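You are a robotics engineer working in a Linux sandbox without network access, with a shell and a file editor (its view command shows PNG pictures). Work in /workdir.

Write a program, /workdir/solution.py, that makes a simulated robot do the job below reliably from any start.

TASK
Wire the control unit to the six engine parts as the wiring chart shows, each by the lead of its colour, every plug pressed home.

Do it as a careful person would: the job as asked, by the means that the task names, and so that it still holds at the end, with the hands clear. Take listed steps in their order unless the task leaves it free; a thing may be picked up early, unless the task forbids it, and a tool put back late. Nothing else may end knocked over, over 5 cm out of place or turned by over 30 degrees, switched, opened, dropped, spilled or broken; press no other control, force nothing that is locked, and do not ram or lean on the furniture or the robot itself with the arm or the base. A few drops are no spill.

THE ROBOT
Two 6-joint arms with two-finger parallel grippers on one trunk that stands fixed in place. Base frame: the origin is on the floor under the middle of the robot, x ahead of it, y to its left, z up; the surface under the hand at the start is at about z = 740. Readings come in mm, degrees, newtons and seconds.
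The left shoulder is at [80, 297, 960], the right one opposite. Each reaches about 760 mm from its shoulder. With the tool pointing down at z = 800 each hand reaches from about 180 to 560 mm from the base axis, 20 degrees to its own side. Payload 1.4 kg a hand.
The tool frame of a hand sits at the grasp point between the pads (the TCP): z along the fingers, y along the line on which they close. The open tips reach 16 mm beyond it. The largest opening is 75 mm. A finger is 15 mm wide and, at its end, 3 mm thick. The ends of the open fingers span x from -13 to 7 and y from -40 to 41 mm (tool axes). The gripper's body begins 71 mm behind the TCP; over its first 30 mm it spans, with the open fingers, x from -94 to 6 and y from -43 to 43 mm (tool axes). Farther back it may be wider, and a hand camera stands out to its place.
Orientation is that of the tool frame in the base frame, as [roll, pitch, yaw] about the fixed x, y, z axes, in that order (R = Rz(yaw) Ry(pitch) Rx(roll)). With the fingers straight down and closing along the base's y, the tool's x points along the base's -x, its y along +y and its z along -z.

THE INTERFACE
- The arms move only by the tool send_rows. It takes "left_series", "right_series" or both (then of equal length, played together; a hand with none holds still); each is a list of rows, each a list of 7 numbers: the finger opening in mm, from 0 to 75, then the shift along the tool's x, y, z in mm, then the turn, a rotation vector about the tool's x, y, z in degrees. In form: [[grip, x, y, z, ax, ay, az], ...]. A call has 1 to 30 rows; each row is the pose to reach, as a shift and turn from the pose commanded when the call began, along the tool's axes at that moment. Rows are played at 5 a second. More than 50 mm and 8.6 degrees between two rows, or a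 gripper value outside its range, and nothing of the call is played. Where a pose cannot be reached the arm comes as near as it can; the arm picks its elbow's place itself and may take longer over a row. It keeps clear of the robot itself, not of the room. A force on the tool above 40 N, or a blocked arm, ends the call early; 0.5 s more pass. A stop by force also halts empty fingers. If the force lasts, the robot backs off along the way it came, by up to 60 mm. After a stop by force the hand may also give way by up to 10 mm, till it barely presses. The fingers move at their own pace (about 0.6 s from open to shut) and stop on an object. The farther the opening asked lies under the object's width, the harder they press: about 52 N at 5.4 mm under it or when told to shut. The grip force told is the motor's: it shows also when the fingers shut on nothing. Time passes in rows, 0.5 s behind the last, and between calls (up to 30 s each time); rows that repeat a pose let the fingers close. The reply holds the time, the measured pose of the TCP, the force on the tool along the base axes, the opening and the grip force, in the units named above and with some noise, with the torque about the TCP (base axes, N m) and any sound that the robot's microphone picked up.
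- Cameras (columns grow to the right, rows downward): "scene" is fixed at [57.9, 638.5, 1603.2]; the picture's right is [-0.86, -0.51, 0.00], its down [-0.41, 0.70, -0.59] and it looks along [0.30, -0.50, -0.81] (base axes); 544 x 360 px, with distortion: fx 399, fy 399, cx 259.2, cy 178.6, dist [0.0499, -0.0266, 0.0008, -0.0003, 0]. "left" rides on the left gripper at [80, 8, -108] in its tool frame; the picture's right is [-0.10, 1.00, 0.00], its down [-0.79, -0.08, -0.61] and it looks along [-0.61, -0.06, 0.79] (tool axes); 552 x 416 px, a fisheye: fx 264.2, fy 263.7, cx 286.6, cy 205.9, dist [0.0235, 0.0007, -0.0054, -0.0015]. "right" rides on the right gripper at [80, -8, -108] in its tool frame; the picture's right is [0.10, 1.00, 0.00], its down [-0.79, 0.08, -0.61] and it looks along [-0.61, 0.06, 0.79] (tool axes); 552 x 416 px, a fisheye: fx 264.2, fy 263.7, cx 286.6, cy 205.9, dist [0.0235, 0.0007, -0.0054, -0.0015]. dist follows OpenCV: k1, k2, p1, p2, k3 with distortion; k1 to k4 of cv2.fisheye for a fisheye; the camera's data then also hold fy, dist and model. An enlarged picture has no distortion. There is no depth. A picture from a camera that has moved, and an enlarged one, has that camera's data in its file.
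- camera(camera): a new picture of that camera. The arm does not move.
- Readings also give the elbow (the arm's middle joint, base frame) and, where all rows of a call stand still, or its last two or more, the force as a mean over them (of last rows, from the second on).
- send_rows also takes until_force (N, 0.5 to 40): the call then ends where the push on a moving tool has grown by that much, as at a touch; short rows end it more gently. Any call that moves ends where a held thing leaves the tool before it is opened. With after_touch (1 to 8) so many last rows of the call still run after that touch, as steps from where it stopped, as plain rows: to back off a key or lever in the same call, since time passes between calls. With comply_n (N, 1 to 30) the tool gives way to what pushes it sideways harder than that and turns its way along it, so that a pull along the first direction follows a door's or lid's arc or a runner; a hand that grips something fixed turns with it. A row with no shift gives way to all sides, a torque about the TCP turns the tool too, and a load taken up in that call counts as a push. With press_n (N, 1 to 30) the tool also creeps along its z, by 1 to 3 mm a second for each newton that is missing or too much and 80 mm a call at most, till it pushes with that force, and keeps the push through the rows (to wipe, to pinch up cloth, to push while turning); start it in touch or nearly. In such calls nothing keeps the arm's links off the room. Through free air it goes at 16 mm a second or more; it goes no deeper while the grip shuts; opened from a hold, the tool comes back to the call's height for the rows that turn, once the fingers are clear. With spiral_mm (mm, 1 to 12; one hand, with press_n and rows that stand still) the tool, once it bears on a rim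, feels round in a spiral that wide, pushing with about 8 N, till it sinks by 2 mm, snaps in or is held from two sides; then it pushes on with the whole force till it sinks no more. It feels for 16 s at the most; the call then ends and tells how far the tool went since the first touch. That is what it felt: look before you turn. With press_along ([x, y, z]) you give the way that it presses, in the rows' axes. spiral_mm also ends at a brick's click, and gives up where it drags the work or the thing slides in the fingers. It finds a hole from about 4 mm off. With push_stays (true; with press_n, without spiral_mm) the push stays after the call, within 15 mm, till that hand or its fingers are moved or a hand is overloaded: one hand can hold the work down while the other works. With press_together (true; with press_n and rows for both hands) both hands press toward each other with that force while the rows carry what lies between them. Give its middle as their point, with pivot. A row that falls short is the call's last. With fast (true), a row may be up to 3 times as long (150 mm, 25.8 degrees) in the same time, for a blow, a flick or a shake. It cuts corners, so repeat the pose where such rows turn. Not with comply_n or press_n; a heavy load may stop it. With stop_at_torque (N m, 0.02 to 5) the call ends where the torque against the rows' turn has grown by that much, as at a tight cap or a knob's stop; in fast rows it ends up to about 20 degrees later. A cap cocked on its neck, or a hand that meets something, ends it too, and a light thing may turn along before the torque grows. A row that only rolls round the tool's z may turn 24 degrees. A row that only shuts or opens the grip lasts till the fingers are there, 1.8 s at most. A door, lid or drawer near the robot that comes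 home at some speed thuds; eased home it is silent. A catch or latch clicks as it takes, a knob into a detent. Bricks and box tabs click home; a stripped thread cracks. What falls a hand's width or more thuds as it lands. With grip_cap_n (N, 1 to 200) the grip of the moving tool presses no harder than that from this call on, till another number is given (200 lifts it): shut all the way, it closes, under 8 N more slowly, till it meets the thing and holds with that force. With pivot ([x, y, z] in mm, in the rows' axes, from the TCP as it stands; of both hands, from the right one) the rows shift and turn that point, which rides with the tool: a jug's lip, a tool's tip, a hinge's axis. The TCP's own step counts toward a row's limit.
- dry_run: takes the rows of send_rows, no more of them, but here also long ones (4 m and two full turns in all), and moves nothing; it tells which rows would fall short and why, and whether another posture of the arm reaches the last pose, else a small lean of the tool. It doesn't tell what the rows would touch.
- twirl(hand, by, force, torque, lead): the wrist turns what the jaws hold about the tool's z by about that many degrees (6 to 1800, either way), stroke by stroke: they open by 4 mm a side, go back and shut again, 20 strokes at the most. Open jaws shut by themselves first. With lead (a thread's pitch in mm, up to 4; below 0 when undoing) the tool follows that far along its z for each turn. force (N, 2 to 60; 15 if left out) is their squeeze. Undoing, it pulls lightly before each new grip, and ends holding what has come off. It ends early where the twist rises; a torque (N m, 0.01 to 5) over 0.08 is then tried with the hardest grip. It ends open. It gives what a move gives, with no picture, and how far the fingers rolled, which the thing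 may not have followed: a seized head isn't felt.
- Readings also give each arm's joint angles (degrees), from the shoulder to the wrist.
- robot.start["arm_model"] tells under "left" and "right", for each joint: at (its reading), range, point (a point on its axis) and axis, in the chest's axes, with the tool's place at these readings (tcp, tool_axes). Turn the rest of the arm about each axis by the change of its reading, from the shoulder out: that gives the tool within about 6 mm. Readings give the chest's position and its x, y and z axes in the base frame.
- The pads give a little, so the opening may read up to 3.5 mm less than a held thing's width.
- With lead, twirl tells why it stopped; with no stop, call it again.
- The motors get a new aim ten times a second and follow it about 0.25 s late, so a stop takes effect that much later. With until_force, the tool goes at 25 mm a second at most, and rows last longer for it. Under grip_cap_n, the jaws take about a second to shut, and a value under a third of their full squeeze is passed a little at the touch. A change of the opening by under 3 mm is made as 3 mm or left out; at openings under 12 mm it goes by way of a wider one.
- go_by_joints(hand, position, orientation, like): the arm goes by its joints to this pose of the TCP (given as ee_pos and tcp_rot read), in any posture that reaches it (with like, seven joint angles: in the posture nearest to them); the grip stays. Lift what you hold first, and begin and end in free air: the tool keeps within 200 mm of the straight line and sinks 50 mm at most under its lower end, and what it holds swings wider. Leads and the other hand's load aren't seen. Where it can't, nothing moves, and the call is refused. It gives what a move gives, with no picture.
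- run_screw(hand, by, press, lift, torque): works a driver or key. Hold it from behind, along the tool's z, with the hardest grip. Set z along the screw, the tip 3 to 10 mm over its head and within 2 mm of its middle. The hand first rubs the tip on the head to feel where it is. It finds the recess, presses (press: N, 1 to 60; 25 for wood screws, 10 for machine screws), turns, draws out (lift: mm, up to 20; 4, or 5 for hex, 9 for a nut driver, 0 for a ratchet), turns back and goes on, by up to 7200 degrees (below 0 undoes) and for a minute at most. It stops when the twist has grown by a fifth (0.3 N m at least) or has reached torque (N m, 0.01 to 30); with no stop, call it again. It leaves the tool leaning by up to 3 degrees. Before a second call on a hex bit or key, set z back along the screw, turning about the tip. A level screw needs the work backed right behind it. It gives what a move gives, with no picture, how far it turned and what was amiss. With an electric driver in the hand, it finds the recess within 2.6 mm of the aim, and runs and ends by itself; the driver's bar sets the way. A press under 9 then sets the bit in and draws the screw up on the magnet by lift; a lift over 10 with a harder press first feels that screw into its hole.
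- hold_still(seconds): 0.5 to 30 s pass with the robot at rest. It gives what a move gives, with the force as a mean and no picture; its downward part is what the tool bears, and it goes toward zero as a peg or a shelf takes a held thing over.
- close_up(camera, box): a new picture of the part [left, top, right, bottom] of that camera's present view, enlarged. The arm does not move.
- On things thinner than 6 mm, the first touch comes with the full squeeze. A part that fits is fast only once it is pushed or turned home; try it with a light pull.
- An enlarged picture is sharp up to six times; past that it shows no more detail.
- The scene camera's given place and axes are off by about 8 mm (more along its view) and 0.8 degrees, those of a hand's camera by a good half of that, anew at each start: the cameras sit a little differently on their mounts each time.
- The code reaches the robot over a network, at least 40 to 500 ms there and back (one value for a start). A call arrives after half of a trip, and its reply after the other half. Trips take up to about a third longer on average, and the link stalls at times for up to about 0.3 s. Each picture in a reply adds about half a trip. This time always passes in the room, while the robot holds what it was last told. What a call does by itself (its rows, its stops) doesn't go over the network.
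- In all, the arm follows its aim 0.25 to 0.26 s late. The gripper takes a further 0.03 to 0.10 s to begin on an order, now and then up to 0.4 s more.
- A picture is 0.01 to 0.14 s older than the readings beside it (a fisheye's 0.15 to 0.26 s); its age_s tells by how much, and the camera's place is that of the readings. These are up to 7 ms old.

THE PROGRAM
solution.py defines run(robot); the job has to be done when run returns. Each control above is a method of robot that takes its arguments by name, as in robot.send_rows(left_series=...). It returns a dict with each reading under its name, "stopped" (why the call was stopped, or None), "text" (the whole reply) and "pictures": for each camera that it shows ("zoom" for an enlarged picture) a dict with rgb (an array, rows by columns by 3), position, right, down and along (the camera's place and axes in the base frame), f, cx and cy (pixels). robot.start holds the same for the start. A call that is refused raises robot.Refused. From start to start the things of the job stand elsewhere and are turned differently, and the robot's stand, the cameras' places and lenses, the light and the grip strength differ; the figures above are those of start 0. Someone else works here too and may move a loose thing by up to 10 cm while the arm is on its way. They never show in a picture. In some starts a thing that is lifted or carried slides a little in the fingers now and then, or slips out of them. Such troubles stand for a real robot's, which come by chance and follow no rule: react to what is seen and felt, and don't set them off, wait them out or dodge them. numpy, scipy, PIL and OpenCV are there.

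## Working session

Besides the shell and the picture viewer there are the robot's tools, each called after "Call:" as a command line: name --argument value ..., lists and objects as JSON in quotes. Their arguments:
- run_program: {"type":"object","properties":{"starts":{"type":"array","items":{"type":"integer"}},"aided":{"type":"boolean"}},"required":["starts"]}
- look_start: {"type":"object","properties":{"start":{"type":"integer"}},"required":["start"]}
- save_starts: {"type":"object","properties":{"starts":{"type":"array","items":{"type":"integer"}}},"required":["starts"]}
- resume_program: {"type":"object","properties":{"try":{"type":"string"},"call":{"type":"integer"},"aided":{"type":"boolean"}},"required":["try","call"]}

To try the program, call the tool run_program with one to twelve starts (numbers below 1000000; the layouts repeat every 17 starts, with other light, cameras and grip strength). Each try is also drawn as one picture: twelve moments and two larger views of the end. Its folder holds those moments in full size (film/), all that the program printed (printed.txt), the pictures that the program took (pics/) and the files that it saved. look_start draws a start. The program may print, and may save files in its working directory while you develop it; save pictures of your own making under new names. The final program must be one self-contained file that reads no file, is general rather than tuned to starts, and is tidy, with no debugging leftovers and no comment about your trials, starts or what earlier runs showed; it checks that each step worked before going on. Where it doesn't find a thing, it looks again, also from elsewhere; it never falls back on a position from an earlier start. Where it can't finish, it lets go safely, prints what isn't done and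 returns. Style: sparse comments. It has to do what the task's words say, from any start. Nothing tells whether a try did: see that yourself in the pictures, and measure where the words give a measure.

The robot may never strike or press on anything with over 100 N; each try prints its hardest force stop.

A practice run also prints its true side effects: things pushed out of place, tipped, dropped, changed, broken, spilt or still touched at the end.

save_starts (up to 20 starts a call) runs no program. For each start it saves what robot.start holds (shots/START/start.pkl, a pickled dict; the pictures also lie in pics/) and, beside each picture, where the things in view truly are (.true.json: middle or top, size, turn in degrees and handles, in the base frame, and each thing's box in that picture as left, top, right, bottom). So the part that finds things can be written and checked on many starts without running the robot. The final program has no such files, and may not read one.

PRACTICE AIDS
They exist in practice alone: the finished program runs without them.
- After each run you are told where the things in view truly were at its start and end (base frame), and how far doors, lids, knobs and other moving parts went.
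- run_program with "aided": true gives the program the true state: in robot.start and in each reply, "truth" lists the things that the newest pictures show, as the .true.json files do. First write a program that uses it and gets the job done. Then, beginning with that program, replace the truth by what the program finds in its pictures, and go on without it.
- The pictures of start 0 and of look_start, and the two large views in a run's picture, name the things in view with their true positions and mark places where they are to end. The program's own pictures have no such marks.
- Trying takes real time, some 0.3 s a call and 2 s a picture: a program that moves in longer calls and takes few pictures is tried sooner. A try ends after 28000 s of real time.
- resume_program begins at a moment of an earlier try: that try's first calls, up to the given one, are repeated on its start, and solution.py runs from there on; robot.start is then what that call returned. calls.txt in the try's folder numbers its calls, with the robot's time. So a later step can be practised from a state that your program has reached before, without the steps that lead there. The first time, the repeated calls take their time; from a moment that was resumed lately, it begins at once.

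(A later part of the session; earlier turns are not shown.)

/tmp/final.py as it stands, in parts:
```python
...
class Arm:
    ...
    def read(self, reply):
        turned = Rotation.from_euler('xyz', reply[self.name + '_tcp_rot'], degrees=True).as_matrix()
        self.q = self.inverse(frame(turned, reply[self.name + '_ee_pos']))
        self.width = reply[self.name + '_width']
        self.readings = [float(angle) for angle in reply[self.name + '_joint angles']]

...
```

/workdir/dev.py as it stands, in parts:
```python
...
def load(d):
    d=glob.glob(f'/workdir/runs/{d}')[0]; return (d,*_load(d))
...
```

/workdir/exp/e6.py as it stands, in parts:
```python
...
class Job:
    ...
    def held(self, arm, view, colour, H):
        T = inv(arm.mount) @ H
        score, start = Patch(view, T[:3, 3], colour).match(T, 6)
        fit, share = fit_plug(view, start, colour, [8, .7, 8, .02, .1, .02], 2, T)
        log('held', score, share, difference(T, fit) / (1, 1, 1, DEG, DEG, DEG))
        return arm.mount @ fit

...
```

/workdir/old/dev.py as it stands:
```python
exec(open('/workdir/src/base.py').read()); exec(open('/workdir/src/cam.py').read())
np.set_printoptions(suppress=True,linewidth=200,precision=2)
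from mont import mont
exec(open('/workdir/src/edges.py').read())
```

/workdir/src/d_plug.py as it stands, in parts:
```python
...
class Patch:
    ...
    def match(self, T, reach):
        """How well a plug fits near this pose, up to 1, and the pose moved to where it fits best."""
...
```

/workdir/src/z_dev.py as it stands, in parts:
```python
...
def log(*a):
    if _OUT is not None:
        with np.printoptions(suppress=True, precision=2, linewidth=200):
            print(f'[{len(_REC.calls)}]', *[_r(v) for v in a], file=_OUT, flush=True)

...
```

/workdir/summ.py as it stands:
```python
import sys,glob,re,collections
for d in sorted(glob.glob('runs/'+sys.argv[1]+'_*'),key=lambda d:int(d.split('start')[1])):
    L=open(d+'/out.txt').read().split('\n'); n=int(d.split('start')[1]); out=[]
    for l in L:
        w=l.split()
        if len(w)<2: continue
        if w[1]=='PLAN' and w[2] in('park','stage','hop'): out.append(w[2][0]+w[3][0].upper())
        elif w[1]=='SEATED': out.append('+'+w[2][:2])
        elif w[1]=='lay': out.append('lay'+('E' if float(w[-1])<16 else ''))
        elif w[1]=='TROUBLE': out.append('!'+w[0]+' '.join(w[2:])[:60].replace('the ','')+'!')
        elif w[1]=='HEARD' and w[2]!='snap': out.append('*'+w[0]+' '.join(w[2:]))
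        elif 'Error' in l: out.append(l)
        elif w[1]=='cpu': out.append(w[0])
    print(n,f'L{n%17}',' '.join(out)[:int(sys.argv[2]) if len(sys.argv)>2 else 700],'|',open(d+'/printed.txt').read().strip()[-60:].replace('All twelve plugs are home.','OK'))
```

```bash
cd /workdir && python3 summ.py 046 500; cat t41.py; python3 t41.py 046 | tail -20; grep -n "audit\|again\|press\|HEARD" runs/046_start214/out.txt | tail -48 | cut -c1-170
```

```text
205 L1 hO pO pG pW sR ![187]fingers did not get red cable alone! sR +PE +2 hO pO hO pO sB ![498]fingers do not get down beside blue plug! +1 sB *[581]pop ![584]blue lead is caught! ![594]audit: not home 1 None! sB +1 +AI hW pW sG ![834]left arm stopped short: stopped in row 5 (left hand): th! +OX +4 sY +CR +3 sW +6 +CO sO +TH +5 [1244] | ded pose is now the measured one.
OK
206 L2 pW pB sR +2 +PE hB ![235]right arm stopped short: out of reach! sB sB ![334]blue plug is not held squarely! sB +1 +AI pO hO pO hW pW sG +OX +4 sY +CR +3 ![868]no way to move white lead! lay +6 +CO sO +TH +5 [1097] | n: no way to move the white lead.
OK
207 L3 hO pO pW sR +PE +2 sB +1 +AI hW pW sG ![444]left arm stopped short: stopped in row 5 (left hand): th! +OX +4 sY +3 +CR sW +6 +CO sO +TH ![820]draw [-47.63 -27.5 5. ]! ![839]right arm stopped short: stopped in row 1 (right hand): ! lay *[864]pop ![880]audit: not home COIL None! ![890]audit 6 0.91! +CO +5 [1017] | ssing the plug in socket 6 again.
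OK
208 L4 hO pO pW sR +2 +PE sB +1 +AI hW pW sG +OX +4 sY +CR +3 sW +6 +CO sO +TH +5 [813] | OK
209 L5 hO pO pW sR +PE +2 sB +1 +AI hW pW sG +OX +4 sY +CR +3 sW +CO ![687]fingers do not get down beside white plug! sW +6 sO +TH +5 ![870]audit CRANK 2.35! [910] | g the plug in socket CRANK again.
OK
210 L6 hO pO pW sR +PE +2 pY sB +AI +1 hW pW sG +OX +4 sY +CR +3 sW +CO +6 sO +TH +5 [894] | OK
211 L7 hO pO pG pW sR +2 +PE sB +1 +AI hW pW sG +OX +4 sY +CR +3 sW +CO lay +6 sO +TH +5 [911] | OK
213 L9 pO pW pG sR +PE +2 sB +1 ![348]left arm cannot reach that far! lay +AI pW hW pW sG +OX +4 sY +CR +3 sW +CO +6 sO +TH +5 [946] | e left arm cannot reach that far.
OK
214 L10 pW pG sR ![120]fingers did not get red cable alone! hO pO sR ![219]fingers did not get red cable alone! sR ![340]red plug does not go into socket PEDAL! lay +PE +2 sB +1 ![498]fingers do not get down beside blue plug! +AI sG +OX +4 hW pW sY +CR +3 sW +6 +CO sO +TH +5 ![1114]audit OXYGEN 0.95! ![1132]audit OXYGEN 1.6! ![1153]audit OXYGEN 1.47! ![1184]audit PEDAL 1.63! [1200] | g the plug in socket PEDAL again.
OK
215 L11 hO pO pW pG sR +PE +2 pG hB sB ![348]fingers did not get blue cable alone! sB +AI sB +1 hW pW sG +OX +4 sY +CR +3 sW +6 +CO sO +TH ![995]draw [-47.63 -27.5 5. ]! +5 ![1056]audit 1 0.84! [1078] | ssing the plug in socket 1 again.
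OK
216 L12 hO pO pW sR +2 ![209]fingers do not get down beside red plug! sR +PE sB +1 +AI hW pW sG +OX +4 hO pO sY +CR +3 sW +6 +CO sO +TH +5 ![962]audit 2 0.95! [987] | ssing the plug in socket 2 again.
OK
219 L15 hO pO pW pG sR ![179]left arm cannot reach that far! sR +PE +2 pY pY sB +1 +AI hW pW sG +OX +4 pW sY +CR +3 sW +CO +6 sO +TH ![976]draw [-47.63 -27.5 5. ]! +5 [1041] | e left arm cannot reach that far.
OK
import glob,re,sys,numpy as np
rows=[]
for d in sorted(sum([glob.glob('runs/'+r+'_*') for r in sys.argv[1:]],[])):
    for l in open(d+'/out.txt'):
        m=re.match(r'\[(\d+)\] audit (\S+) (\w+) (\S+) (\S+) (\S+) \[(.*)\]',l)
        if m: rows.append((d[5:],int(m[1]),m[2],m[3][0],*map(float,m.groups()[3:6]),*map(float,m[7].split())))
A=np.array([r[4:] for r in rows]); ok=(A[:,1]+A[:,2]>.7)&(A[:,2]>.35)
gap=1.1-A[:,3]
print(len(A),ok.sum(),np.percentile(gap[ok],[1,10,25,50,75,90,95]).round(2),np.percentile(np.abs(A[ok,8]),[50,75,90,95]).round(2),np.percentile(np.abs(A[ok,7]),[50,75,90,95]).round(2))
for r,g,o in zip(rows,gap,ok):
    if o and (g>.6 or abs(r[-1])>2 or abs(r[-2])>3): print(r[0][-2:],r[1:7],round(g,1),r[-2:])
14 (1114, 'OXYGEN', 'l', 0.96, 0.36, 0.63) 1.0 (-0.84, 1.5)
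14 (1128, 'OXYGEN', 'l', 0.75, 0.66, 0.64) 1.6 (-3.83, -0.96)
14 (1130, 'OXYGEN', 'l', 0.7, 0.68, 0.64) 1.7 (-3.75, 1.87)
14 (1132, 'OXYGEN', 'l', 0.98, 0.66, 0.59) 1.4 (-1.86, -2.82)
14 (1149, 'OXYGEN', 'l', 0.74, 0.63, 0.64) 1.5 (-2.8, -0.74)
14 (1151, 'OXYGEN', 'l', 0.71, 0.69, 0.64) 1.5 (-3.0, 1.52)
14 (1153, 'OXYGEN', 'l', 0.98, 0.67, 0.61) 1.2 (-1.04, -2.41)
14 (1172, 'OXYGEN', 'l', 0.79, 0.66, 0.64) 1.6 (-1.93, -0.55)
14 (1174, 'OXYGEN', 'l', 0.71, 0.71, 0.64) 1.5 (-2.17, 1.22)
14 (1176, 'OXYGEN', 'l', 0.98, 0.67, 0.62) 1.3 (-0.65, -1.88)
14 (1180, 'PEDAL', 'l', 0.8, 0.6, 0.54) 1.6 (-0.13, 1.03)
14 (1182, 'PEDAL', 'l', 0.8, 0.68, 0.69) 1.0 (-0.41, 2.01)
14 (1184, 'PEDAL', 'l', 0.94, 0.62, 0.51) 2.2 (-0.81, 2.27)
15 (1051, '1', 'r', 0.95, 0.66, 0.68) 0.8 (0.82, -3.35)
15 (1054, '1', 'l', 0.89, 0.68, 1.0) -0.0 (0.36, -2.91)
15 (1056, '1', 'l', 0.75, 0.67, 0.72) 1.1 (1.86, -3.37)
16 (956, '2', 'r', 0.99, 0.64, 0.62) 1.0 (0.02, -2.65)
16 (959, '2', 'l', 0.94, 0.61, 0.64) 0.3 (-0.33, -2.93)
16 (962, '2', 'r', 0.97, 0.63, 0.64) 1.2 (0.23, -1.52)
16 (985, 'PEDAL', 'l', 0.77, 0.62, 0.63) 0.2 (3.67, 1.22)
716:[1068] press 5 [511.48  24.74 800.5 ] [-9.9 -3.4 -0.1] False False
720:[1070] press 22.0 [510.75  25.56 799.69] [-4.1 -1.3  1.1] False False
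724:[1072] press -0.0 [479.82  19.91 783.65] [ 6.5  5.  -0.7] False False
738:[1085] press 5 [513.75  27.71 799.71] [-9.3 -4.1  0. ] False False
742:[1087] HEARD snap
743:[1087] press 22.0 [519.37  28.99 799.16] [-0.9 -0.5  0.4] snap False
745:[1089] STEP audit
746:[1091] audit THROTTLE right 0.7 0.5 0.64 [ 1.08  0.17 -0.19 -0.5   0.06 -1.22]
747:[1093] audit COIL right 0.71 0.63 0.89 [ 1.54  0.77 -0.48 -2.49  0.31  0.32]
748:[1095] audit CRANK right 0.73 0.7 0.79 [ 1.    0.07 -0.27 -0.69 -0.86 -0.69]
749:[1097] audit 6 right 0.92 0.65 0.93 [ 1.51  0.25 -0.72 -0.48 -0.7   0.04]
750:[1099] audit 5 right 0.95 0.49 0.75 [ 1.65  0.07 -0.47 -2.22 -0.6  -0.69]
751:[1101] audit 4 right 0.96 0.64 0.73 [ 1.48  0.37 -0.17 -1.33  1.18 -0.85]
752:[1103] audit 3 right 0.96 0.67 0.81 [ 1.57  0.33 -0.52 -1.52 -0.99 -0.64]
753:[1105] audit 2 right 0.96 0.62 0.67 [ 0.81  0.49  0.31  0.02 -0.69 -2.18]
754:[1108] audit 1 left 0.88 0.65 0.76 [ 1.5  -0.23 -0.49  0.47  0.07  0.05]
755:[1110] audit OXYGEN left 0.77 0.42 0.54 [ 0.15 -0.51  0.27  0.44 -0.34  0.34]
756:[1112] audit OXYGEN left 0.69 0.51 0.49 [ 0.49 -0.41 -0.62 -0.88 -0.67  0.94]
757:[1114] audit OXYGEN left 0.96 0.36 0.63 [ 0.09 -0.47 -0.07  0.13 -0.84  1.5 ]
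758:[1114] TROUBLE audit OXYGEN 0.95
760:[1121] again 19.1 [-7.56 -0.29 -0.86]
764:[1123] press 22.0 [506.59 265.3  798.85] [ 2.  -4.9 -1. ] False False
768:[1128] audit OXYGEN left 0.75 0.66 0.64 [-0.5   0.55 -0.58 -0.59 -3.83 -0.96]
769:[1130] audit OXYGEN left 0.7 0.68 0.64 [-0.6  -0.42 -0.58  0.54 -3.75  1.87]
770:[1132] audit OXYGEN left 0.98 0.66 0.59 [-0.31  0.48 -0.71 -0.63 -1.86 -2.82]
771:[1132] TROUBLE audit OXYGEN 1.6
773:[1139] again 19.1 [ 0.74 -0.15  0.3 ]
777:[1141] press 22.0 [514.21 266.13 799.14] [ 0.8  0.1 -0.9] False False
781:[1143] press 28.0 [514.03 265.53 800.22] [-3.9  0.9 -3.3] False press stop
785:[1149] audit OXYGEN left 0.74 0.63 0.64 [-0.41  0.27 -0.39 -0.53 -2.8  -0.74]
786:[1151] audit OXYGEN left 0.71 0.69 0.64 [-0.37 -0.31 -0.48 -0.3  -3.    1.52]
787:[1153] audit OXYGEN left 0.98 0.67 0.61 [-0.11  0.18 -0.56  0.18 -1.04 -2.41]
788:[1153] TROUBLE audit OXYGEN 1.47
790:[1160] again 19.1 [ 0.32 -0.82 -0.62]
794:[1162] press 22.0 [513.89 264.68 797.91] [-4.3  0.4  2.1] False False
798:[1164] press 28.0 [513.7  265.37 798.9 ] [-2.8 -1.  -4. ] False press stop
802:[1166] press 34.0 [513.5  265.57 799.1 ] [-3.7  0.4 -4.9] False press stop
806:[1172] audit OXYGEN left 0.79 0.66 0.64 [-0.53  0.02 -0.21 -0.36 -1.93 -0.55]
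807:[1174] audit OXYGEN left 0.71 0.71 0.64 [-0.4  -0.19 -0.41 -0.31 -2.17  1.22]
808:[1176] audit OXYGEN left 0.98 0.67 0.62 [-0.18 -0.06 -0.4   1.05 -0.65 -1.88]
809:[1178] audit AIR left 0.76 0.64 0.69 [ 0.82 -0.52 -0.04  0.25  1.17  0.79]
810:[1180] audit PEDAL left 0.8 0.6 0.54 [-0.53 -0.93  0.52  0.35 -0.13  1.03]
811:[1182] audit PEDAL left 0.8 0.68 0.69 [ 0.05 -0.4  -1.04 -0.61 -0.41  2.01]
812:[1184] audit PEDAL left 0.94 0.62 0.51 [-1.09 -0.76  0.37  0.42 -0.81  2.27]
813:[1184] TROUBLE audit PEDAL 1.63
815:[1191] again 19.1 [-1.75 -1.71 -2.34]
819:[1193] press 22.0 [510.55 450.17 796.36] [-2.  -1.2 -0.3] False False
823:[1198] audit PEDAL left 0.77 0.62 0.62 [ 1.13 -0.56  0.13  0.48  0.86 -0.81]
```

```bash
cd /workdir && grep "audit" runs/046_start211/out.txt | cut -c1-150; ls runs/046_start211/film | head -20
```

```text
[880] STEP audit
[882] audit THROTTLE right 0.78 0.22 0.64 [ 1.06  0.24 -0.22  0.97  0.6   0.85]
[884] audit COIL right 0.79 0.62 0.64 [ 1.13  0.56 -0.04 -0.23  1.62  1.52]
[886] audit CRANK right 0.74 0.71 0.82 [ 1.03  0.4  -0.55 -0.09  0.23 -0.65]
[888] audit 6 right 0.92 0.64 1.0 [ 1.49  0.81 -0.74 -1.14  0.17  0.29]
[890] audit 5 right 0.94 0.16 0.86 [ 1.45  0.25 -0.85 -1.84 -1.51  0.42]
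[892] audit 4 right 0.96 0.71 0.88 [ 1.63  0.38 -0.73 -0.23 -0.26 -0.49]
[894] audit 3 right 0.97 0.71 0.92 [ 1.59  0.52 -0.73 -0.62  0.52  0.74]
[896] audit 2 right 0.96 0.65 0.6 [ 0.25 -0.4  -0.49  0.82 -2.97  1.6 ]
[899] audit 2 left 0.93 0.6 0.62 [ 0.33  0.42 -0.45 -0.76 -3.36 -1.44]
[901] audit 2 left 0.95 0.65 0.61 [ 0.31 -0.45 -0.43  0.82 -3.41  1.44]
[903] audit 1 left 0.9 0.65 0.75 [ 1.48 -0.28 -0.46  0.44 -0.32  0.06]
[905] audit OXYGEN left 0.78 0.68 0.74 [ 1.09 -0.35 -0.24  1.25  1.01  0.97]
[907] audit AIR left 0.75 0.67 0.71 [ 1.12 -0.33 -0.46  0.4   0.55  0.37]
[909] audit PEDAL left 0.76 0.65 0.62 [ 0.84 -0.54  0.13  0.14  0.62 -0.39]
00_0s.png
01_58s.png
02_97s.png
03_158s.png
04_253s.png
05_361s.png
06_561s.png
07_736s.png
08_910s.png
09_1121s.png
10_1311s.png
11_1611s.png
```

```bash
cd /workdir && sed -n '755,810p' runs/046_start214/out.txt | cut -c1-150; grep -n "SEATED OXY" -B22 runs/046_start214/out.txt | cut -c1-140; python3 - <<'EOF'
import pickle
s,c=pickle.load(open('runs/046_start214/log.pkl','rb'))
for i in (1122,1123,1141,1142,1143,1162,1163,1164,1165,1166):
    n,k,r=c[i-1]; print(i,n,r.get('stopped'),r.get('text','')[:260].replace('\n',' '))
EOF
cat t52.py
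```

```text
[1110] audit OXYGEN left 0.77 0.42 0.54 [ 0.15 -0.51  0.27  0.44 -0.34  0.34]
[1112] audit OXYGEN left 0.69 0.51 0.49 [ 0.49 -0.41 -0.62 -0.88 -0.67  0.94]
[1114] audit OXYGEN left 0.96 0.36 0.63 [ 0.09 -0.47 -0.07  0.13 -0.84  1.5 ]
[1114] TROUBLE audit OXYGEN 0.95
[1116] sight 0.9 [-0.38 -1.99 -0.72  0.07  1.14 -0.13]
[1121] again 19.1 [-7.56 -0.29 -0.86]
[1122] held 0.21 0.19 0.84 [13.26  0.7  -0.15 -0.54 -6.81  0.61] 19.1
[1122] bench 0.95 [0.48 0.   0.36 0.02 0.07 0.  ]
[1122] nose [11.54  1.2  -0.02] [-0.4  -3.64  0.8 ] [-4.7 -0.1  4.8]
[1123] press 22.0 [506.59 265.3  798.85] [ 2.  -4.9 -1. ] False False
[1124] held 0.31 0.62 0.62 [ 0.76 -0.02 -0.1   0.14  3.71 -0.59] 19.3
[1124] bench 0.96 [-0.55 -0.02  0.03 -0.05  0.16  0.03]
[1124] nose [13.32  0.67 -0.34] [-0.27  0.07  0.2 ] [ 2.  -4.9 -1. ]
[1128] audit OXYGEN left 0.75 0.66 0.64 [-0.5   0.55 -0.58 -0.59 -3.83 -0.96]
[1130] audit OXYGEN left 0.7 0.68 0.64 [-0.6  -0.42 -0.58  0.54 -3.75  1.87]
[1132] audit OXYGEN left 0.98 0.66 0.59 [-0.31  0.48 -0.71 -0.63 -1.86 -2.82]
[1132] TROUBLE audit OXYGEN 1.6
[1134] sight 0.91 [-0.32 -1.41 -0.75  0.13  1.13 -0.09]
[1139] again 19.1 [ 0.74 -0.15  0.3 ]
[1140] held 0.58 0.58 0.84 [ 5.55  0.62 -2.7  -0.32 -6.87  0.99] 19.1
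[1140] bench 0.86 [ 0.23 -0.01  0.42 -0.04  0.05  0.01]
[1140] nose [12.05  1.3   0.25] [-0.18 -5.69  1.17] [-4.6  0.1  0.5]
[1141] press 22.0 [514.21 266.13 799.14] [ 0.8  0.1 -0.9] False False
[1142] held 0.7 0.8 0.8 [-0.12  0.03  0.07  0.14  0.14 -0.18] 19.1
[1142] bench 0.85 [-0.14  0.01  0.21 -0.03  0.07  0.03]
[1142] nose [12.36  1.64  0.29] [ 0.21 -5.44  0.74] [ 0.8  0.1 -0.9]
[1143] press 28.0 [514.03 265.53 800.22] [-3.9  0.9 -3.3] False press stop
[1144] held 0.68 0.81 0.81 [-0.08 -0.01 -0.06  0.14  0.52 -0.31] 18.9
[1144] bench 0.87 [ 0.17 -0.02  0.73 -0.05  0.11  0.05]
[1144] nose [11.91  0.76  0.25] [ 0.26 -4.71  0.2 ] [-3.9  0.9 -3.3]
[1149] audit OXYGEN left 0.74 0.63 0.64 [-0.41  0.27 -0.39 -0.53 -2.8  -0.74]
[1151] audit OXYGEN left 0.71 0.69 0.64 [-0.37 -0.31 -0.48 -0.3  -3.    1.52]
[1153] audit OXYGEN left 0.98 0.67 0.61 [-0.11  0.18 -0.56  0.18 -1.04 -2.41]
[1153] TROUBLE audit OXYGEN 1.47
[1155] sight 0.91 [-0.71 -1.29 -0.63  0.04  1.14 -0.17]
[1160] again 19.1 [ 0.32 -0.82 -0.62]
[1161] held 0.54 0.57 0.81 [ 6.02  0.61 -1.04 -0.37 -5.79  0.92] 19.1
[1161] bench 0.9 [ 0.26  0.01  0.78  0.04  0.09 -0.03]
[1161] nose [12.23  0.75  0.16] [-0.04 -4.53  1.31] [-4.   1.   2.2]
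[1162] press 22.0 [513.89 264.68 797.91] [-4.3  0.4  2.1] False False
[1163] held 0.67 0.83 0.83 [-0.01  0.01 -0.02  0.06  0.11 -0.02] 19.1
[1163] bench 0.87 [ 0.09 -0.01 -0.11 -0.01  0.11  0.02]
[1163] nose [12.34  0.47  0.21] [ 0.18 -4.41  1.08] [-4.3  0.4  2.1]
[1164] press 28.0 [513.7  265.37 798.9 ] [-2.8 -1.  -4. ] False press stop
[1165] held 0.67 0.8 0.8 [-0.09  0.    0.    0.1   0.26 -0.17] 19.1
[1165] bench 0.86 [-0.09 -0.03  0.73 -0.07  0.12  0.07]
[1165] nose [12.11  0.78  0.16] [ 0.34 -3.83  0.37] [-2.8 -1.  -4. ]
[1166] press 34.0 [513.5  265.57 799.1 ] [-3.7  0.4 -4.9] False press stop
[1167] held 0.67 0.8 0.8 [ 0.02 -0.03 -0.06  0.02  0.15 -0.1 ] 19.1
[1167] bench 0.86 [-0.05 -0.01  0.01 -0.05  0.1   0.02]
[1167] nose [11.95  0.8   0.1 ] [ 0.36 -3.48  0.07] [-3.7  0.4 -4.9]
[1172] audit OXYGEN left 0.79 0.66 0.64 [-0.53  0.02 -0.21 -0.36 -1.93 -0.55]
[1174] audit OXYGEN left 0.71 0.71 0.64 [-0.4  -0.19 -0.41 -0.31 -2.17  1.22]
[1176] audit OXYGEN left 0.98 0.67 0.62 [-0.18 -0.06 -0.4   1.05 -0.65 -1.88]
[1178] audit AIR left 0.76 0.64 0.69 [ 0.82 -0.52 -0.04  0.25  1.17  0.79]
[1180] audit PEDAL left 0.8 0.6 0.54 [-0.53 -0.93  0.52  0.35 -0.13  1.03]
434-[653] bench 0.86 [-1.7  -0.49 -1.06 -0.05  0.41  0.07]
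435-[653] nose [-34.36 -10.81   0.31] [-0.46 -2.05  0.04] [-3.7 -1.1 -0.3]
436-[655] held 0.66 0.9 0.9 [ 0.03 -0.05 -0.23  0.01  0.7  -0.01] 19.1
437-[655] bench 0.89 [-0.2  -0.03  0.03  0.03  0.25  0.01]
438-[655] nose [-21.72  -6.04   0.38] [-0.38 -1.61  0.08] [-3.6 -0.3  0.5]
439-[657] held 0.65 0.86 0.86 [ 0.    0.02  0.02  0.03 -0.06 -0.01] 19.1
440-[657] bench 0.85 [ 0.14  0.12 -0.2  -0.04  0.1   0.05]
441-[657] nose [-13.04  -4.54  -0.19] [-0.43 -1.44  0.03] [-4.2  0.2  1. ]
442-[659] held 0.67 0.88 0.88 [-0.07  0.03  0.22 -0.02 -0.89  0.14] 19.1
443-[659] bench 0.92 [ 0.39  0.48  0.54 -0.02  0.06  0.06]
444-[659] nose [-5.1  -1.81 -0.55] [-0.63 -2.    0.07] [-4.   0.5  0.1]
445-[660] touch [-0.37 -1.84 -1.34]
446-[661] press 5 [511.8  264.21 799.32] [-8.6  0.3 -0.3] False press stop
447-[662] held 0.65 0.88 0.88 [ 0.19  0.01 -0.04  0.09 -0.33  0.04] 19.1
448-[662] bench 0.8 [ 1.73  0.16  0.49 -0.02 -0.01  0.02]
449-[662] nose [ 2.72 -2.3   1.03] [-0.64 -2.7  -0.24] [-8.6  0.3 -0.3]
450-[663] press 5 [512.87 265.98 798.58] [-8.1 -0.1 -1. ] False press stop
451-[664] held 0.66 0.85 0.85 [-0.07 -0.01 -0.01  0.06  0.14  0.03] 19.1
452-[664] bench 0.9 [ 0.03 -0.02  0.07 -0.05  0.07  0.03]
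453-[664] nose [ 3.75 -0.57  0.26] [-0.75 -2.75 -0.21] [-8.1 -0.1 -1. ]
454-[665] HEARD snap
455-[665] press 22.0 [519.73 266.65 797.45] [-3.7 -0.9 -0.7] snap press stop
456:[667] SEATED OXYGEN
1122 close_up None 3.39 times; it has an f, cx and cy of its own
1123 send_rows None time_s: 1809.8 left_ee_pos: [510.3, 267.1, 797.4] left_tcp_rot: [-177.9, 28.6, -179.1] left_force: [2.0, -4.9, -1.0] left_ft_torque: [0.09, -0.07, 0.15] left_width: 19.3 left_gripper_force: 56.7 left_joint angles: [3.8, 34.7, 0.0, 104.8, 11.8, 90.2, 4.2] left_
1141 send_rows None time_s: 1850.0 left_ee_pos: [517.9, 267.9, 797.8] left_tcp_rot: [-178.2, 30.5, -179.5] left_force: [0.8, 0.1, -0.9] left_ft_torque: [-0.03, 0.16, -0.05] left_width: 19.1 left_gripper_force: 56.7 left_joint angles: [3.8, 35.0, 0.0, 105.0, 9.5, 90.3, 3.7] left_e
1142 close_up None 3.38 times; it has an f, cx and cy of its own
1143 send_rows stopped in row 10 (left hand): the arm was blocked; the commanded pose is now the measured one time_s: 1852.9 left_ee_pos: [517.7, 267.3, 798.9] left_tcp_rot: [-178.1, 30.3, -179.7] left_force: [-3.9, 0.9, -3.3] left_ft_torque: [0.03, 0.17, -0.01] left_width: 18.9 left_gripper_force: 57.0 left_joint angles: [3.8, 34.9, 0.0, 104.8, 9.9, 90.2, 3.5] left_e
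1162 send_rows None time_s: 1889.0 left_ee_pos: [517.5, 266.4, 796.5] left_tcp_rot: [-178.3, 30.5, -179.3] left_force: [-4.3, 0.4, 2.1] left_ft_torque: [0.06, -0.07, -0.07] left_width: 19.1 left_gripper_force: 56.9 left_joint angles: [4.0, 35.1, 0.0, 105.2, 9.2, 90.6, 4.0] left_e
1163 close_up None 3.38 times; it has an f, cx and cy of its own
1164 send_rows stopped in row 10 (left hand): the arm was blocked; the commanded pose is now the measured one time_s: 1891.9 left_ee_pos: [517.3, 267.1, 797.5] left_tcp_rot: [-178.4, 30.2, -179.9] left_force: [-2.8, -1.0, -4.0] left_ft_torque: [0.0, 0.17, -0.04] left_width: 19.1 left_gripper_force: 57.1 left_joint angles: [4.0, 35.1, 0.0, 105.0, 9.7, 90.5, 3.5] left_e
1165 close_up None 3.41 times; it has an f, cx and cy of its own
1166 send_rows stopped in row 12 (left hand): the arm was blocked; the commanded pose is now the measured one time_s: 1895.1 left_ee_pos: [517.1, 267.3, 797.7] left_tcp_rot: [-178.4, 30.0, 179.9] left_force: [-3.7, 0.4, -4.9] left_ft_torque: [-0.01, 0.16, 0.0] left_width: 19.1 left_gripper_force: 56.3 left_joint angles: [3.9, 35.1, 0.0, 104.7, 10.1, 90.4, 3.3] left_el
"""t52.py RUN cols scale lo hi : zooms of a resumed or whole run between calls"""
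from dev import *
d=glob.glob('/workdir/runs/'+sys.argv[1])[0]; start,calls=pickle.load(open(d+'/log.pkl','rb'))
fs=sorted((f for f in glob.glob(d+'/pics/*.png') if '/000_' not in f),key=lambda f:int(f.split('/')[-1].split('_')[0]))
todo=[(i,p) for i,c in enumerate(calls) if c[0] in('camera','close_up') for p in c[2].get('pictures',{}).values() if 'file' not in p]
ims=[]
for (i,p),f in zip(todo,fs[len(fs)-len(todo):]):
    if any(int(lo)<=i+1<=int(hi) for lo,hi in zip(sys.argv[4::2],sys.argv[5::2])):
        im=cv2.imread(f)[::-1,::-1]; s=float(sys.argv[3])*416/im.shape[0]; im=cv2.resize(im,None,fx=s,fy=s,interpolation=cv2.INTER_AREA)
        im=(255*(im/255.)**.7).astype(np.uint8); cv2.putText(im,str(i+1),(3,14),0,.5,(0,255,255),2); ims.append(im)
mont(ims,'v/m.png',int(sys.argv[2]),rot=False)
```

```bash
cd /workdir && python3 t52.py 046_start214 4 0.95 1108 1114 1122 1132 1172 1178
```

```text
(no output)
```

View /workdir/v/m.png

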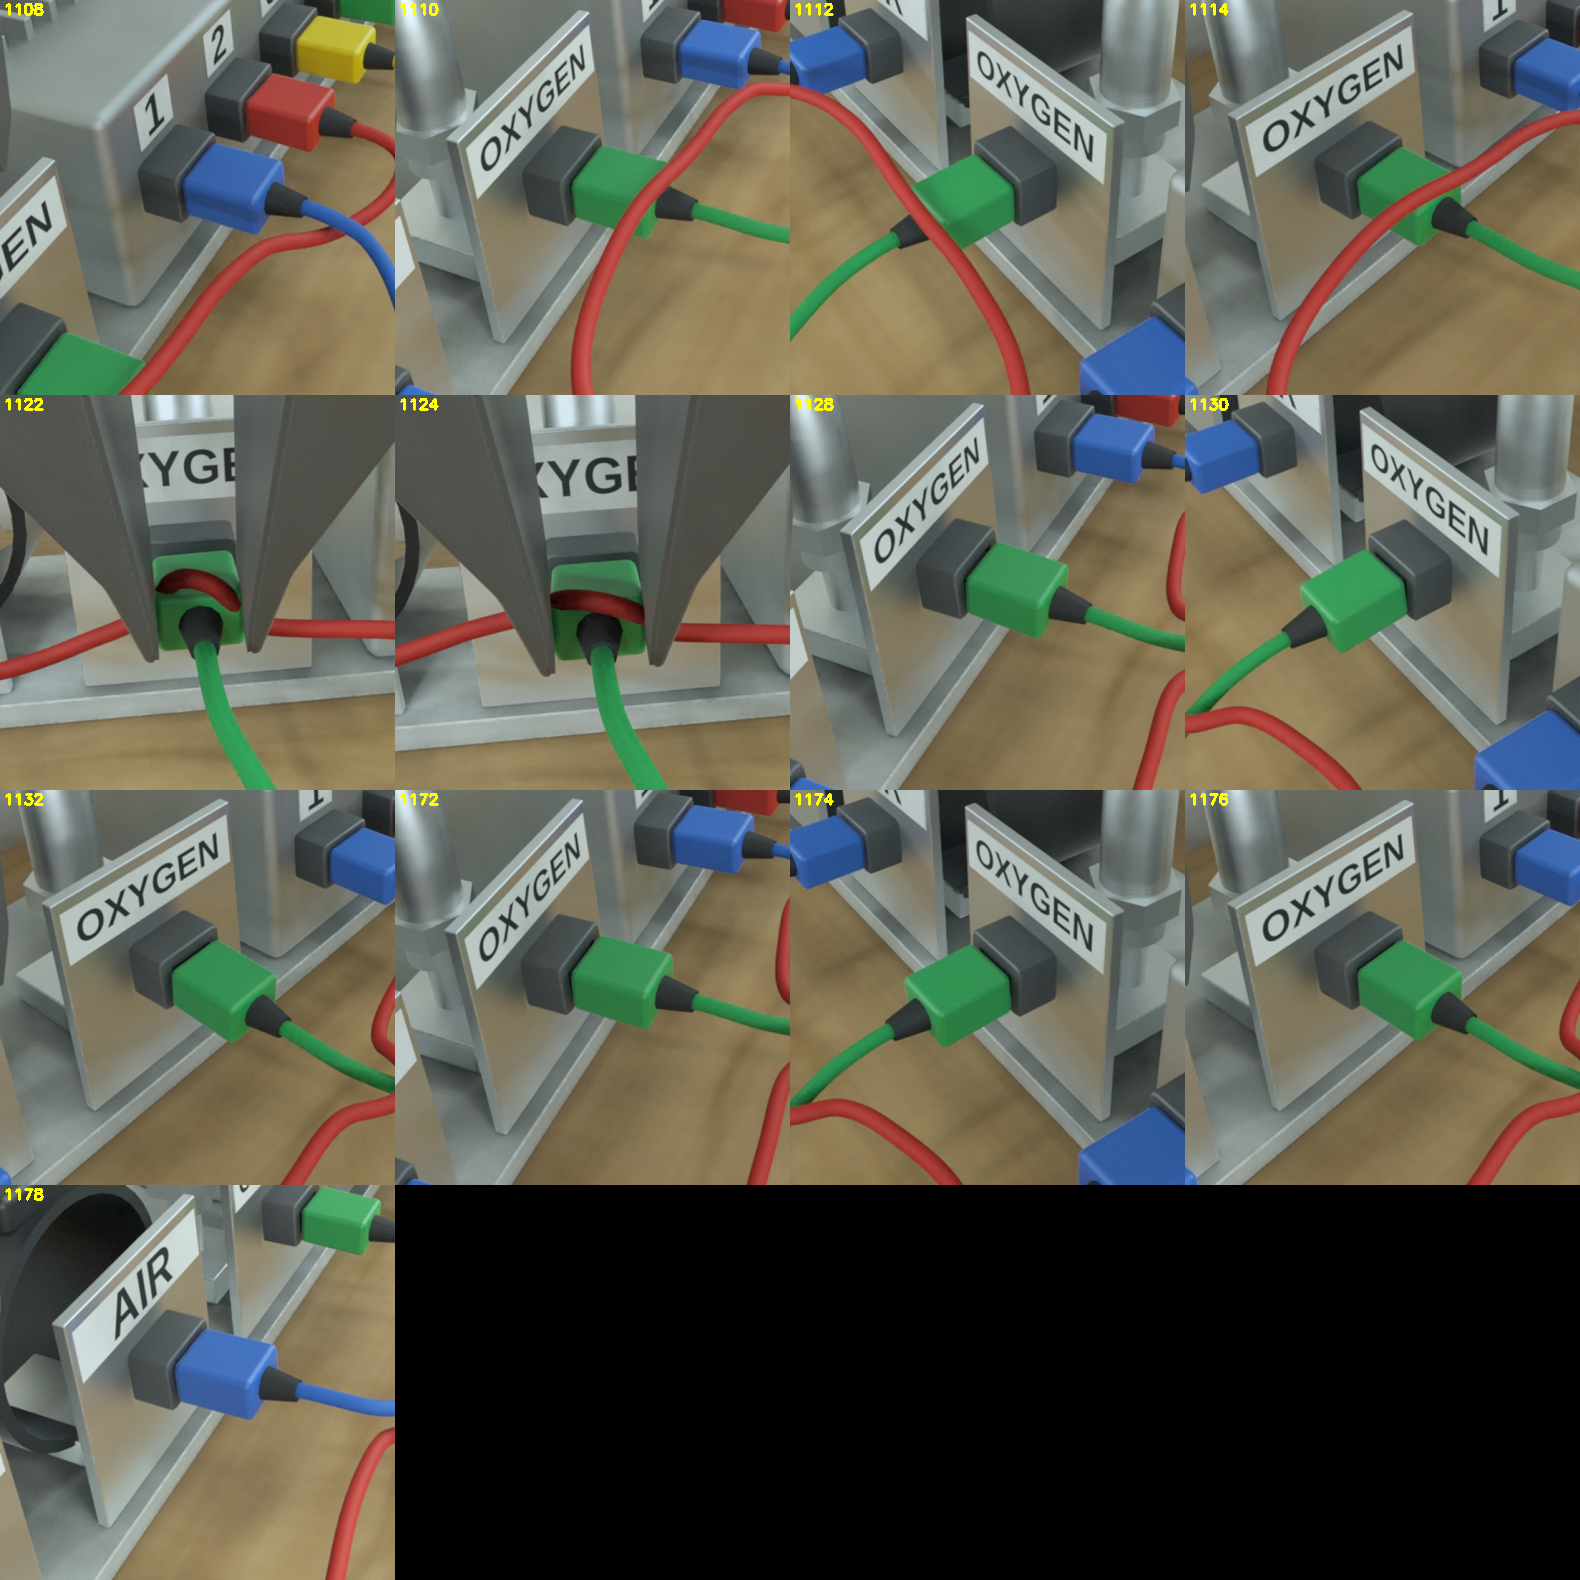

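```bash
cd /workdir && cat > t59.py <<'EOF'
import glob,re,sys,numpy as np
for d in sorted(sum([glob.glob('runs/'+r+'_*') for r in sys.argv[1:]],[])):
    L=open(d+'/out.txt').read().split('\n')
    for i,l in enumerate(L):
        m=re.match(r'\[(\d+)\] TROUBLE audit (\S+) (\S+)$',l)
        if not m: continue
        name=m[2]; out=[]; after=[]; pitch=[]
        for k in L[i+1:]:
            w=k.replace('[',' ').replace(']',' ').split()
            if len(w)<2: continue
            if w[1]=='TROUBLE' or w[1] in('STEP','cpu') or w[1]=='audit' and w[2]!=name: break
            if w[1]=='again': out.append('miss(%s %s %s)'%tuple(w[3:6]))
            if w[1]=='held' and len(out)==1: out.append('held(%s %s p%s)'%(w[5],w[7],w[9]))
            if w[1]=='nose': out.append('n(%s %s %s p%s y%s)'%(w[2],w[3],w[4],w[6],w[7]))
            if w[1]=='press' and w[2]!='stop': out.append('P'+w[2][:2])
            if w[1]=='HEARD': out.append(w[2].upper())
            if w[1]=='audit': after.append('%.1f/%.0f'%(1.1-float(w[7]),float(w[11])))
        print(d[5:].replace('_start',':'),m[1],name[:4],m[3],' '.join(out)[:120],'->',' '.join(after))
EOF
python3 t59.py 038 042 045 046
```

```text
038:104 749 CRAN 5.82 miss(-0.36 -0.6 0.39) held(7.5 -1.41 p-0.82) n(8.54 0.68 -0.57 p-0.54 y1.48) SNAP P22 -> 0.6/-1
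038:104 1206 CRAN 0.88 miss(-0.76 0.16 -2.33) held(9.51 0.77 p-1.61) n(14.8 1.32 -0.67 p-1.29 y1.09) P22 n(15.11 1.08 -0.7 p-1.18 y0.72) -> 0.3/0
038:104 1244 AIR 1.98 miss(-0.83 -0.26 -0.2) held(7.39 -0.9 p-3.23) n(11.87 0.09 -0.2 p-1.85 y-0.62) P22 n(13.6 0.73 -0.3 p-1.79 y-0.73) -> 0.2/-0
038:113 1260 THRO 5.43 miss(-0.51 -0.15 0.31) held(4.55 -2.5 p-4.5) n(6.75 -0.16 0.15 p-3.32 y-0.64) P22 n(11.76 0.92 0.35 p-3.99 y-0.48) -> 0.8/-1
038:130 1477 COIL 1.29 miss(-0.05 -0.61 0.03) held(2.38 -1.05 p-4.84) n(8.9 1.04 1.15 p-3.64 y-1.16) P22 n(13.72 1.02 -0.19 p-3.75 y-1.01) -> 0.6/-1
038:147 1180 4 2.74 miss(1.23 -0.51 0.16) held(5.88 -1.29 p-2.68) n(10.85 -0.27 -0.1 p-1.94 y0.93) SNAP P22 -> 0.5/-1
038:147 1315 OXYG 1.95 miss(0.88 -0.16 1.09) held(5.63 -1.98 p-3.01) n(12.48 1.26 -0.3 p-1.67 y0.6) SNAP P22 -> 0.3/-1
038:147 1885 COIL 1.09 miss(0.5 -0.84 -0.27) held(2.98 -1.4 p-4.26) n(10.05 -0.11 0.75 p-3.22 y-1.21) P22 n(11.1 0.09 0.42 p-3.12 y-1.07) -> 0.9/-1 0.7/-1 0.5/-2
038:147 1927 AIR 4.03 miss(-1.28 -0.38 -0.1) held(6.15 0.11 p-1.72) n(8.57 0.38 0.29 p-0.28 y-0.98) P22 n(13.21 -0.55 0.02 p-1.07 y-1.41) -> 0.3/-0
038:63 293 PEDA 1.64 miss(0.82 -0.1 0.66) held(5.98 -1.76 p-3.23) n(12.16 0.09 -0.16 p-1.84 y0.04) P22 n(13.92 0.34 -0.25 p-1.71 y0.14) -> -0.2/-0
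038:64 197 2 2.4 miss(-0.22 0.08 0.04) held(4.93 -0.19 p1.18) n(10.13 -0.4 -0.25 p2.49 y0.67) SNAP P22 -> -0.1/2
038:65 988 PEDA 0.9 miss(-1. -1.11 -1.11) held(7.36 0.43 p-2.36) n(11.94 -0.53 0.11 p-1.32 y-0.88) P22 n(12.85 -0.39 -0.01 p-1.32 y-0.51) -> -0.2/1
038:92 297 PEDA 1.89 miss(-0.12 -0.24 0.45) held(5.63 -0.76 p-2.36) n(10.44 -0.24 0.15 p-1.21 y-1.1) SNAP P22 -> 0.2/1
038:92 1297 2 1.68 miss(-2.43 1.23 -1.59) held(8.41 1.62 p-2.04) n(11.15 -0.1 0.09 p-0.65 y-1.05) P22 n(12.43 -0.3 -0.01 p-0.13 y-1.48) -> -0.2/0
042:164 828 OXYG 2.64 miss(0.05 0.61 -0.51) held(4.64 1.5 p2.08) n(9.7 1.38 -0.24 p3.54 y-0.56) P22 n(10.5 0.09 -0.33 p3.46 y-0.98) -> 1.9/4 1.8/3 1.4/4
042:164 846 OXYG 1.82 miss(-0.5 0.23 -0.59) held(4.81 1.74 p3.4) n(10.11 1.13 -0.33 p4.75 y-0.23) P22 n(10.13 0.49 -0.36 p4.86 y-0.42) P28 n(9 -> 3.0/2 2.8/3 3.0/4
042:164 867 OXYG 2.97 miss(1.55 0.06 0.37) held(2.98 0.34 p3.29) n(9.16 1.33 -0.27 p4.43 y0.6) P22 n(9.42 0.02 -0.24 p4.51 y0.33) P28 n(9.86 - -> 2.5/3 2.8/3 2.4/3
042:164 920 OXYG 2.62 miss(-0.11 -0.23 -0.01) held(4.2 1.22 p2.06) n(8.89 1.21 -0. p3.69 y0.86) SNAP P22 -> 0.2/2
042:164 1344 1 1.17 miss(0.59 0.12 0.34) held(4.81 -1.01 p-1.49) n(11.17 -0.24 0.05 p-0.17 y-0.1) P22 n(12.52 -0.22 0.03 p-0.37 y-0.25) -> -0.4/-0
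042:164 1366 AIR 0.89 miss(0.68 -0.52 0.3) held(4.78 -1.09 p-2.81) n(11.91 -0.32 0.15 p-1.38 y-1.35) P22 n(12.79 -0.67 -0.06 p-0.96 y-1.05) -> -0.0/-0
042:164 1386 PEDA 2.28 miss(-0.16 -0.12 -0.75) held(6.21 0.08 p-3.15) n(11.05 0.11 0.16 p-1.81 y-1.36) P22 n(12.84 -0.53 0.08 p-1.95 y-1.68) -> 0.3/0
042:68 908 PEDA 1.77 miss(0.77 -0.19 0.72) held(7.35 -2.51 p-2.4) n(12.55 -0.29 -0.32 p-1.28 y-0.49) P22 n(13.76 -0.85 -0.33 p-1.21 y-0.23) -> -0.1/-0
042:69 274 2 1.88 miss(-1.11 1.36 -2.64) held(5.56 1.97 p-2.07) n(10.18 -0.08 0.28 p-1.04 y1.68) SNAP P22 -> 0.4/0
042:80 948 THRO 1.25 miss(-0.25 0.17 -0.14) held(6.03 -1.53 p-5.46) n(11.83 1.02 0.27 p-4.19 y0.17) P22 n(12.56 0.99 0.24 p-4.21 y0.23) -> 0.5/-1
042:80 982 2 1.88 miss(-1.22 0.22 -0.21) held(7.12 -0.76 p-3.29) n(10.67 0.22 0.17 p-2.47 y-0.01) P22 n(12.21 0.44 0.25 p-2.45 y0.17) -> -0.1/-2
045:111 893 THRO 2.21 miss(-0.38 0.12 -0.1) held(7.28 -2.85 p-6.44) n(11.78 1.02 -0.03 p-4.96 y0.41) P22 n(13.45 1.84 -0.01 p-5.31 y0.31) -> 0.6/-0
045:112 654 1 2.77 miss(-0.98 0.6 -1.01) held(6.2 0.51 p-0.99) n(9.43 -0.15 0.11 p0.14 y0.4) SNAP P22 -> 0.0/0
045:155 1316 THRO 1.52 miss(-1.31 -1.62 -0.76) held(6.39 0.97 p1.45) n(11.55 -1.17 -0.48 p3.08 y-0.86) SNAP P22 -> -0.4/3
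045:76 181 2 2.06 miss(1.19 1.19 0.15) held(4.79 -0.12 p-2.8) n(10.39 -0.35 0.29 p-1.42 y1.59) SNAP P22 -> 0.3/-1
045:76 1319 PEDA 0.89 miss(0.29 -0.45 -0.16) held(6.61 0.2 p-3.92) n(12.2 -1.06 0.42 p-2.77 y-0.77) P22 n(12.46 -1.18 0.38 p-2.79 y-0.6) -> 0.5/-0
045:82 858 PEDA 1.91 miss(-1.63 -0.26 0.42) held(8.08 -0.74 p-2.05) n(10.63 -0.07 0.25 p-1.06 y-0.74) P22 n(13.64 -0.4 -0.3 p-1.24 y-0.8) -> 0.4/1
045:97 906 THRO 0.97 miss(-0.42 -0.02 -0.75) held(1.23 2.06 p-4.04) n(6.58 0.44 2.13 p-2.59 y0.35) P22 n(7.66 -0.44 1.31 p0.33 y0.15) -> 0.4/-1
046:207 890 6 0.91 miss(-2.06 -0.78 -0.23) held(5.39 1. p-1.02) n(8.65 -1.06 0.78 p-0.34 y0.43) P22 n(11.96 -0.89 0.07 p-0.51 y0.56) -> 0.5/0
046:209 870 CRAN 2.35 miss(1.3 -0.18 -0.47) held(4.4 -0.72 p-6.13) n(10.02 -0.63 0.53 p-5.18 y-1.27) P22 n(11.44 0.83 0.59 p-4.59 y-0.48) -> 0.9/-2 0.8/-2 0.7/-2
046:214 1114 OXYG 0.95 miss(-7.56 -0.29 -0.86) held(13.26 -0.15 p-6.81) n(11.54 1.2 -0.02 p-3.64 y0.8) P22 n(13.32 0.67 -0.34 p0.07 y0.2) -> 1.6/-4 1.7/-4 1.4/-2
046:214 1132 OXYG 1.6 miss(0.74 -0.15 0.3) held(5.55 -2.7 p-6.87) n(12.05 1.3 0.25 p-5.69 y1.17) P22 n(12.36 1.64 0.29 p-5.44 y0.74) P28 n(11. -> 1.5/-3 1.5/-3 1.2/-1
046:214 1153 OXYG 1.47 miss(0.32 -0.82 -0.62) held(6.02 -1.04 p-5.79) n(12.23 0.75 0.16 p-4.53 y1.31) P22 n(12.34 0.47 0.21 p-4.41 y1.08) P28 n -> 1.6/-2 1.5/-2 1.3/-1
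046:214 1184 PEDA 1.63 miss(-1.75 -1.71 -2.34) held(8.51 1.89 p-2.71) n(11.98 -1.03 -0.06 p-1.55 y-0.18) P22 n(13.59 -0.92 -0.11 p-1.78 y-0.35) -> -0.0/1
046:215 1056 1 0.84 miss(-0.82 0.8 -0.39) held(5.29 0.58 p0.14) n(10.97 0.07 -0.07 p1.67 y-0.85) P22 n(11.99 -0.03 -0.13 p1.53 y-0.89) -> -0.6/-0
046:216 962 2 0.95 miss(-0.46 0. -0.29) held(5.85 -0.49 p-1.39) n(11.26 -0.02 0.03 p-0.6 y1.26) P22 n(11.96 -0.03 0.1 p-0.31 y0.39) -> -0.3/-0
```

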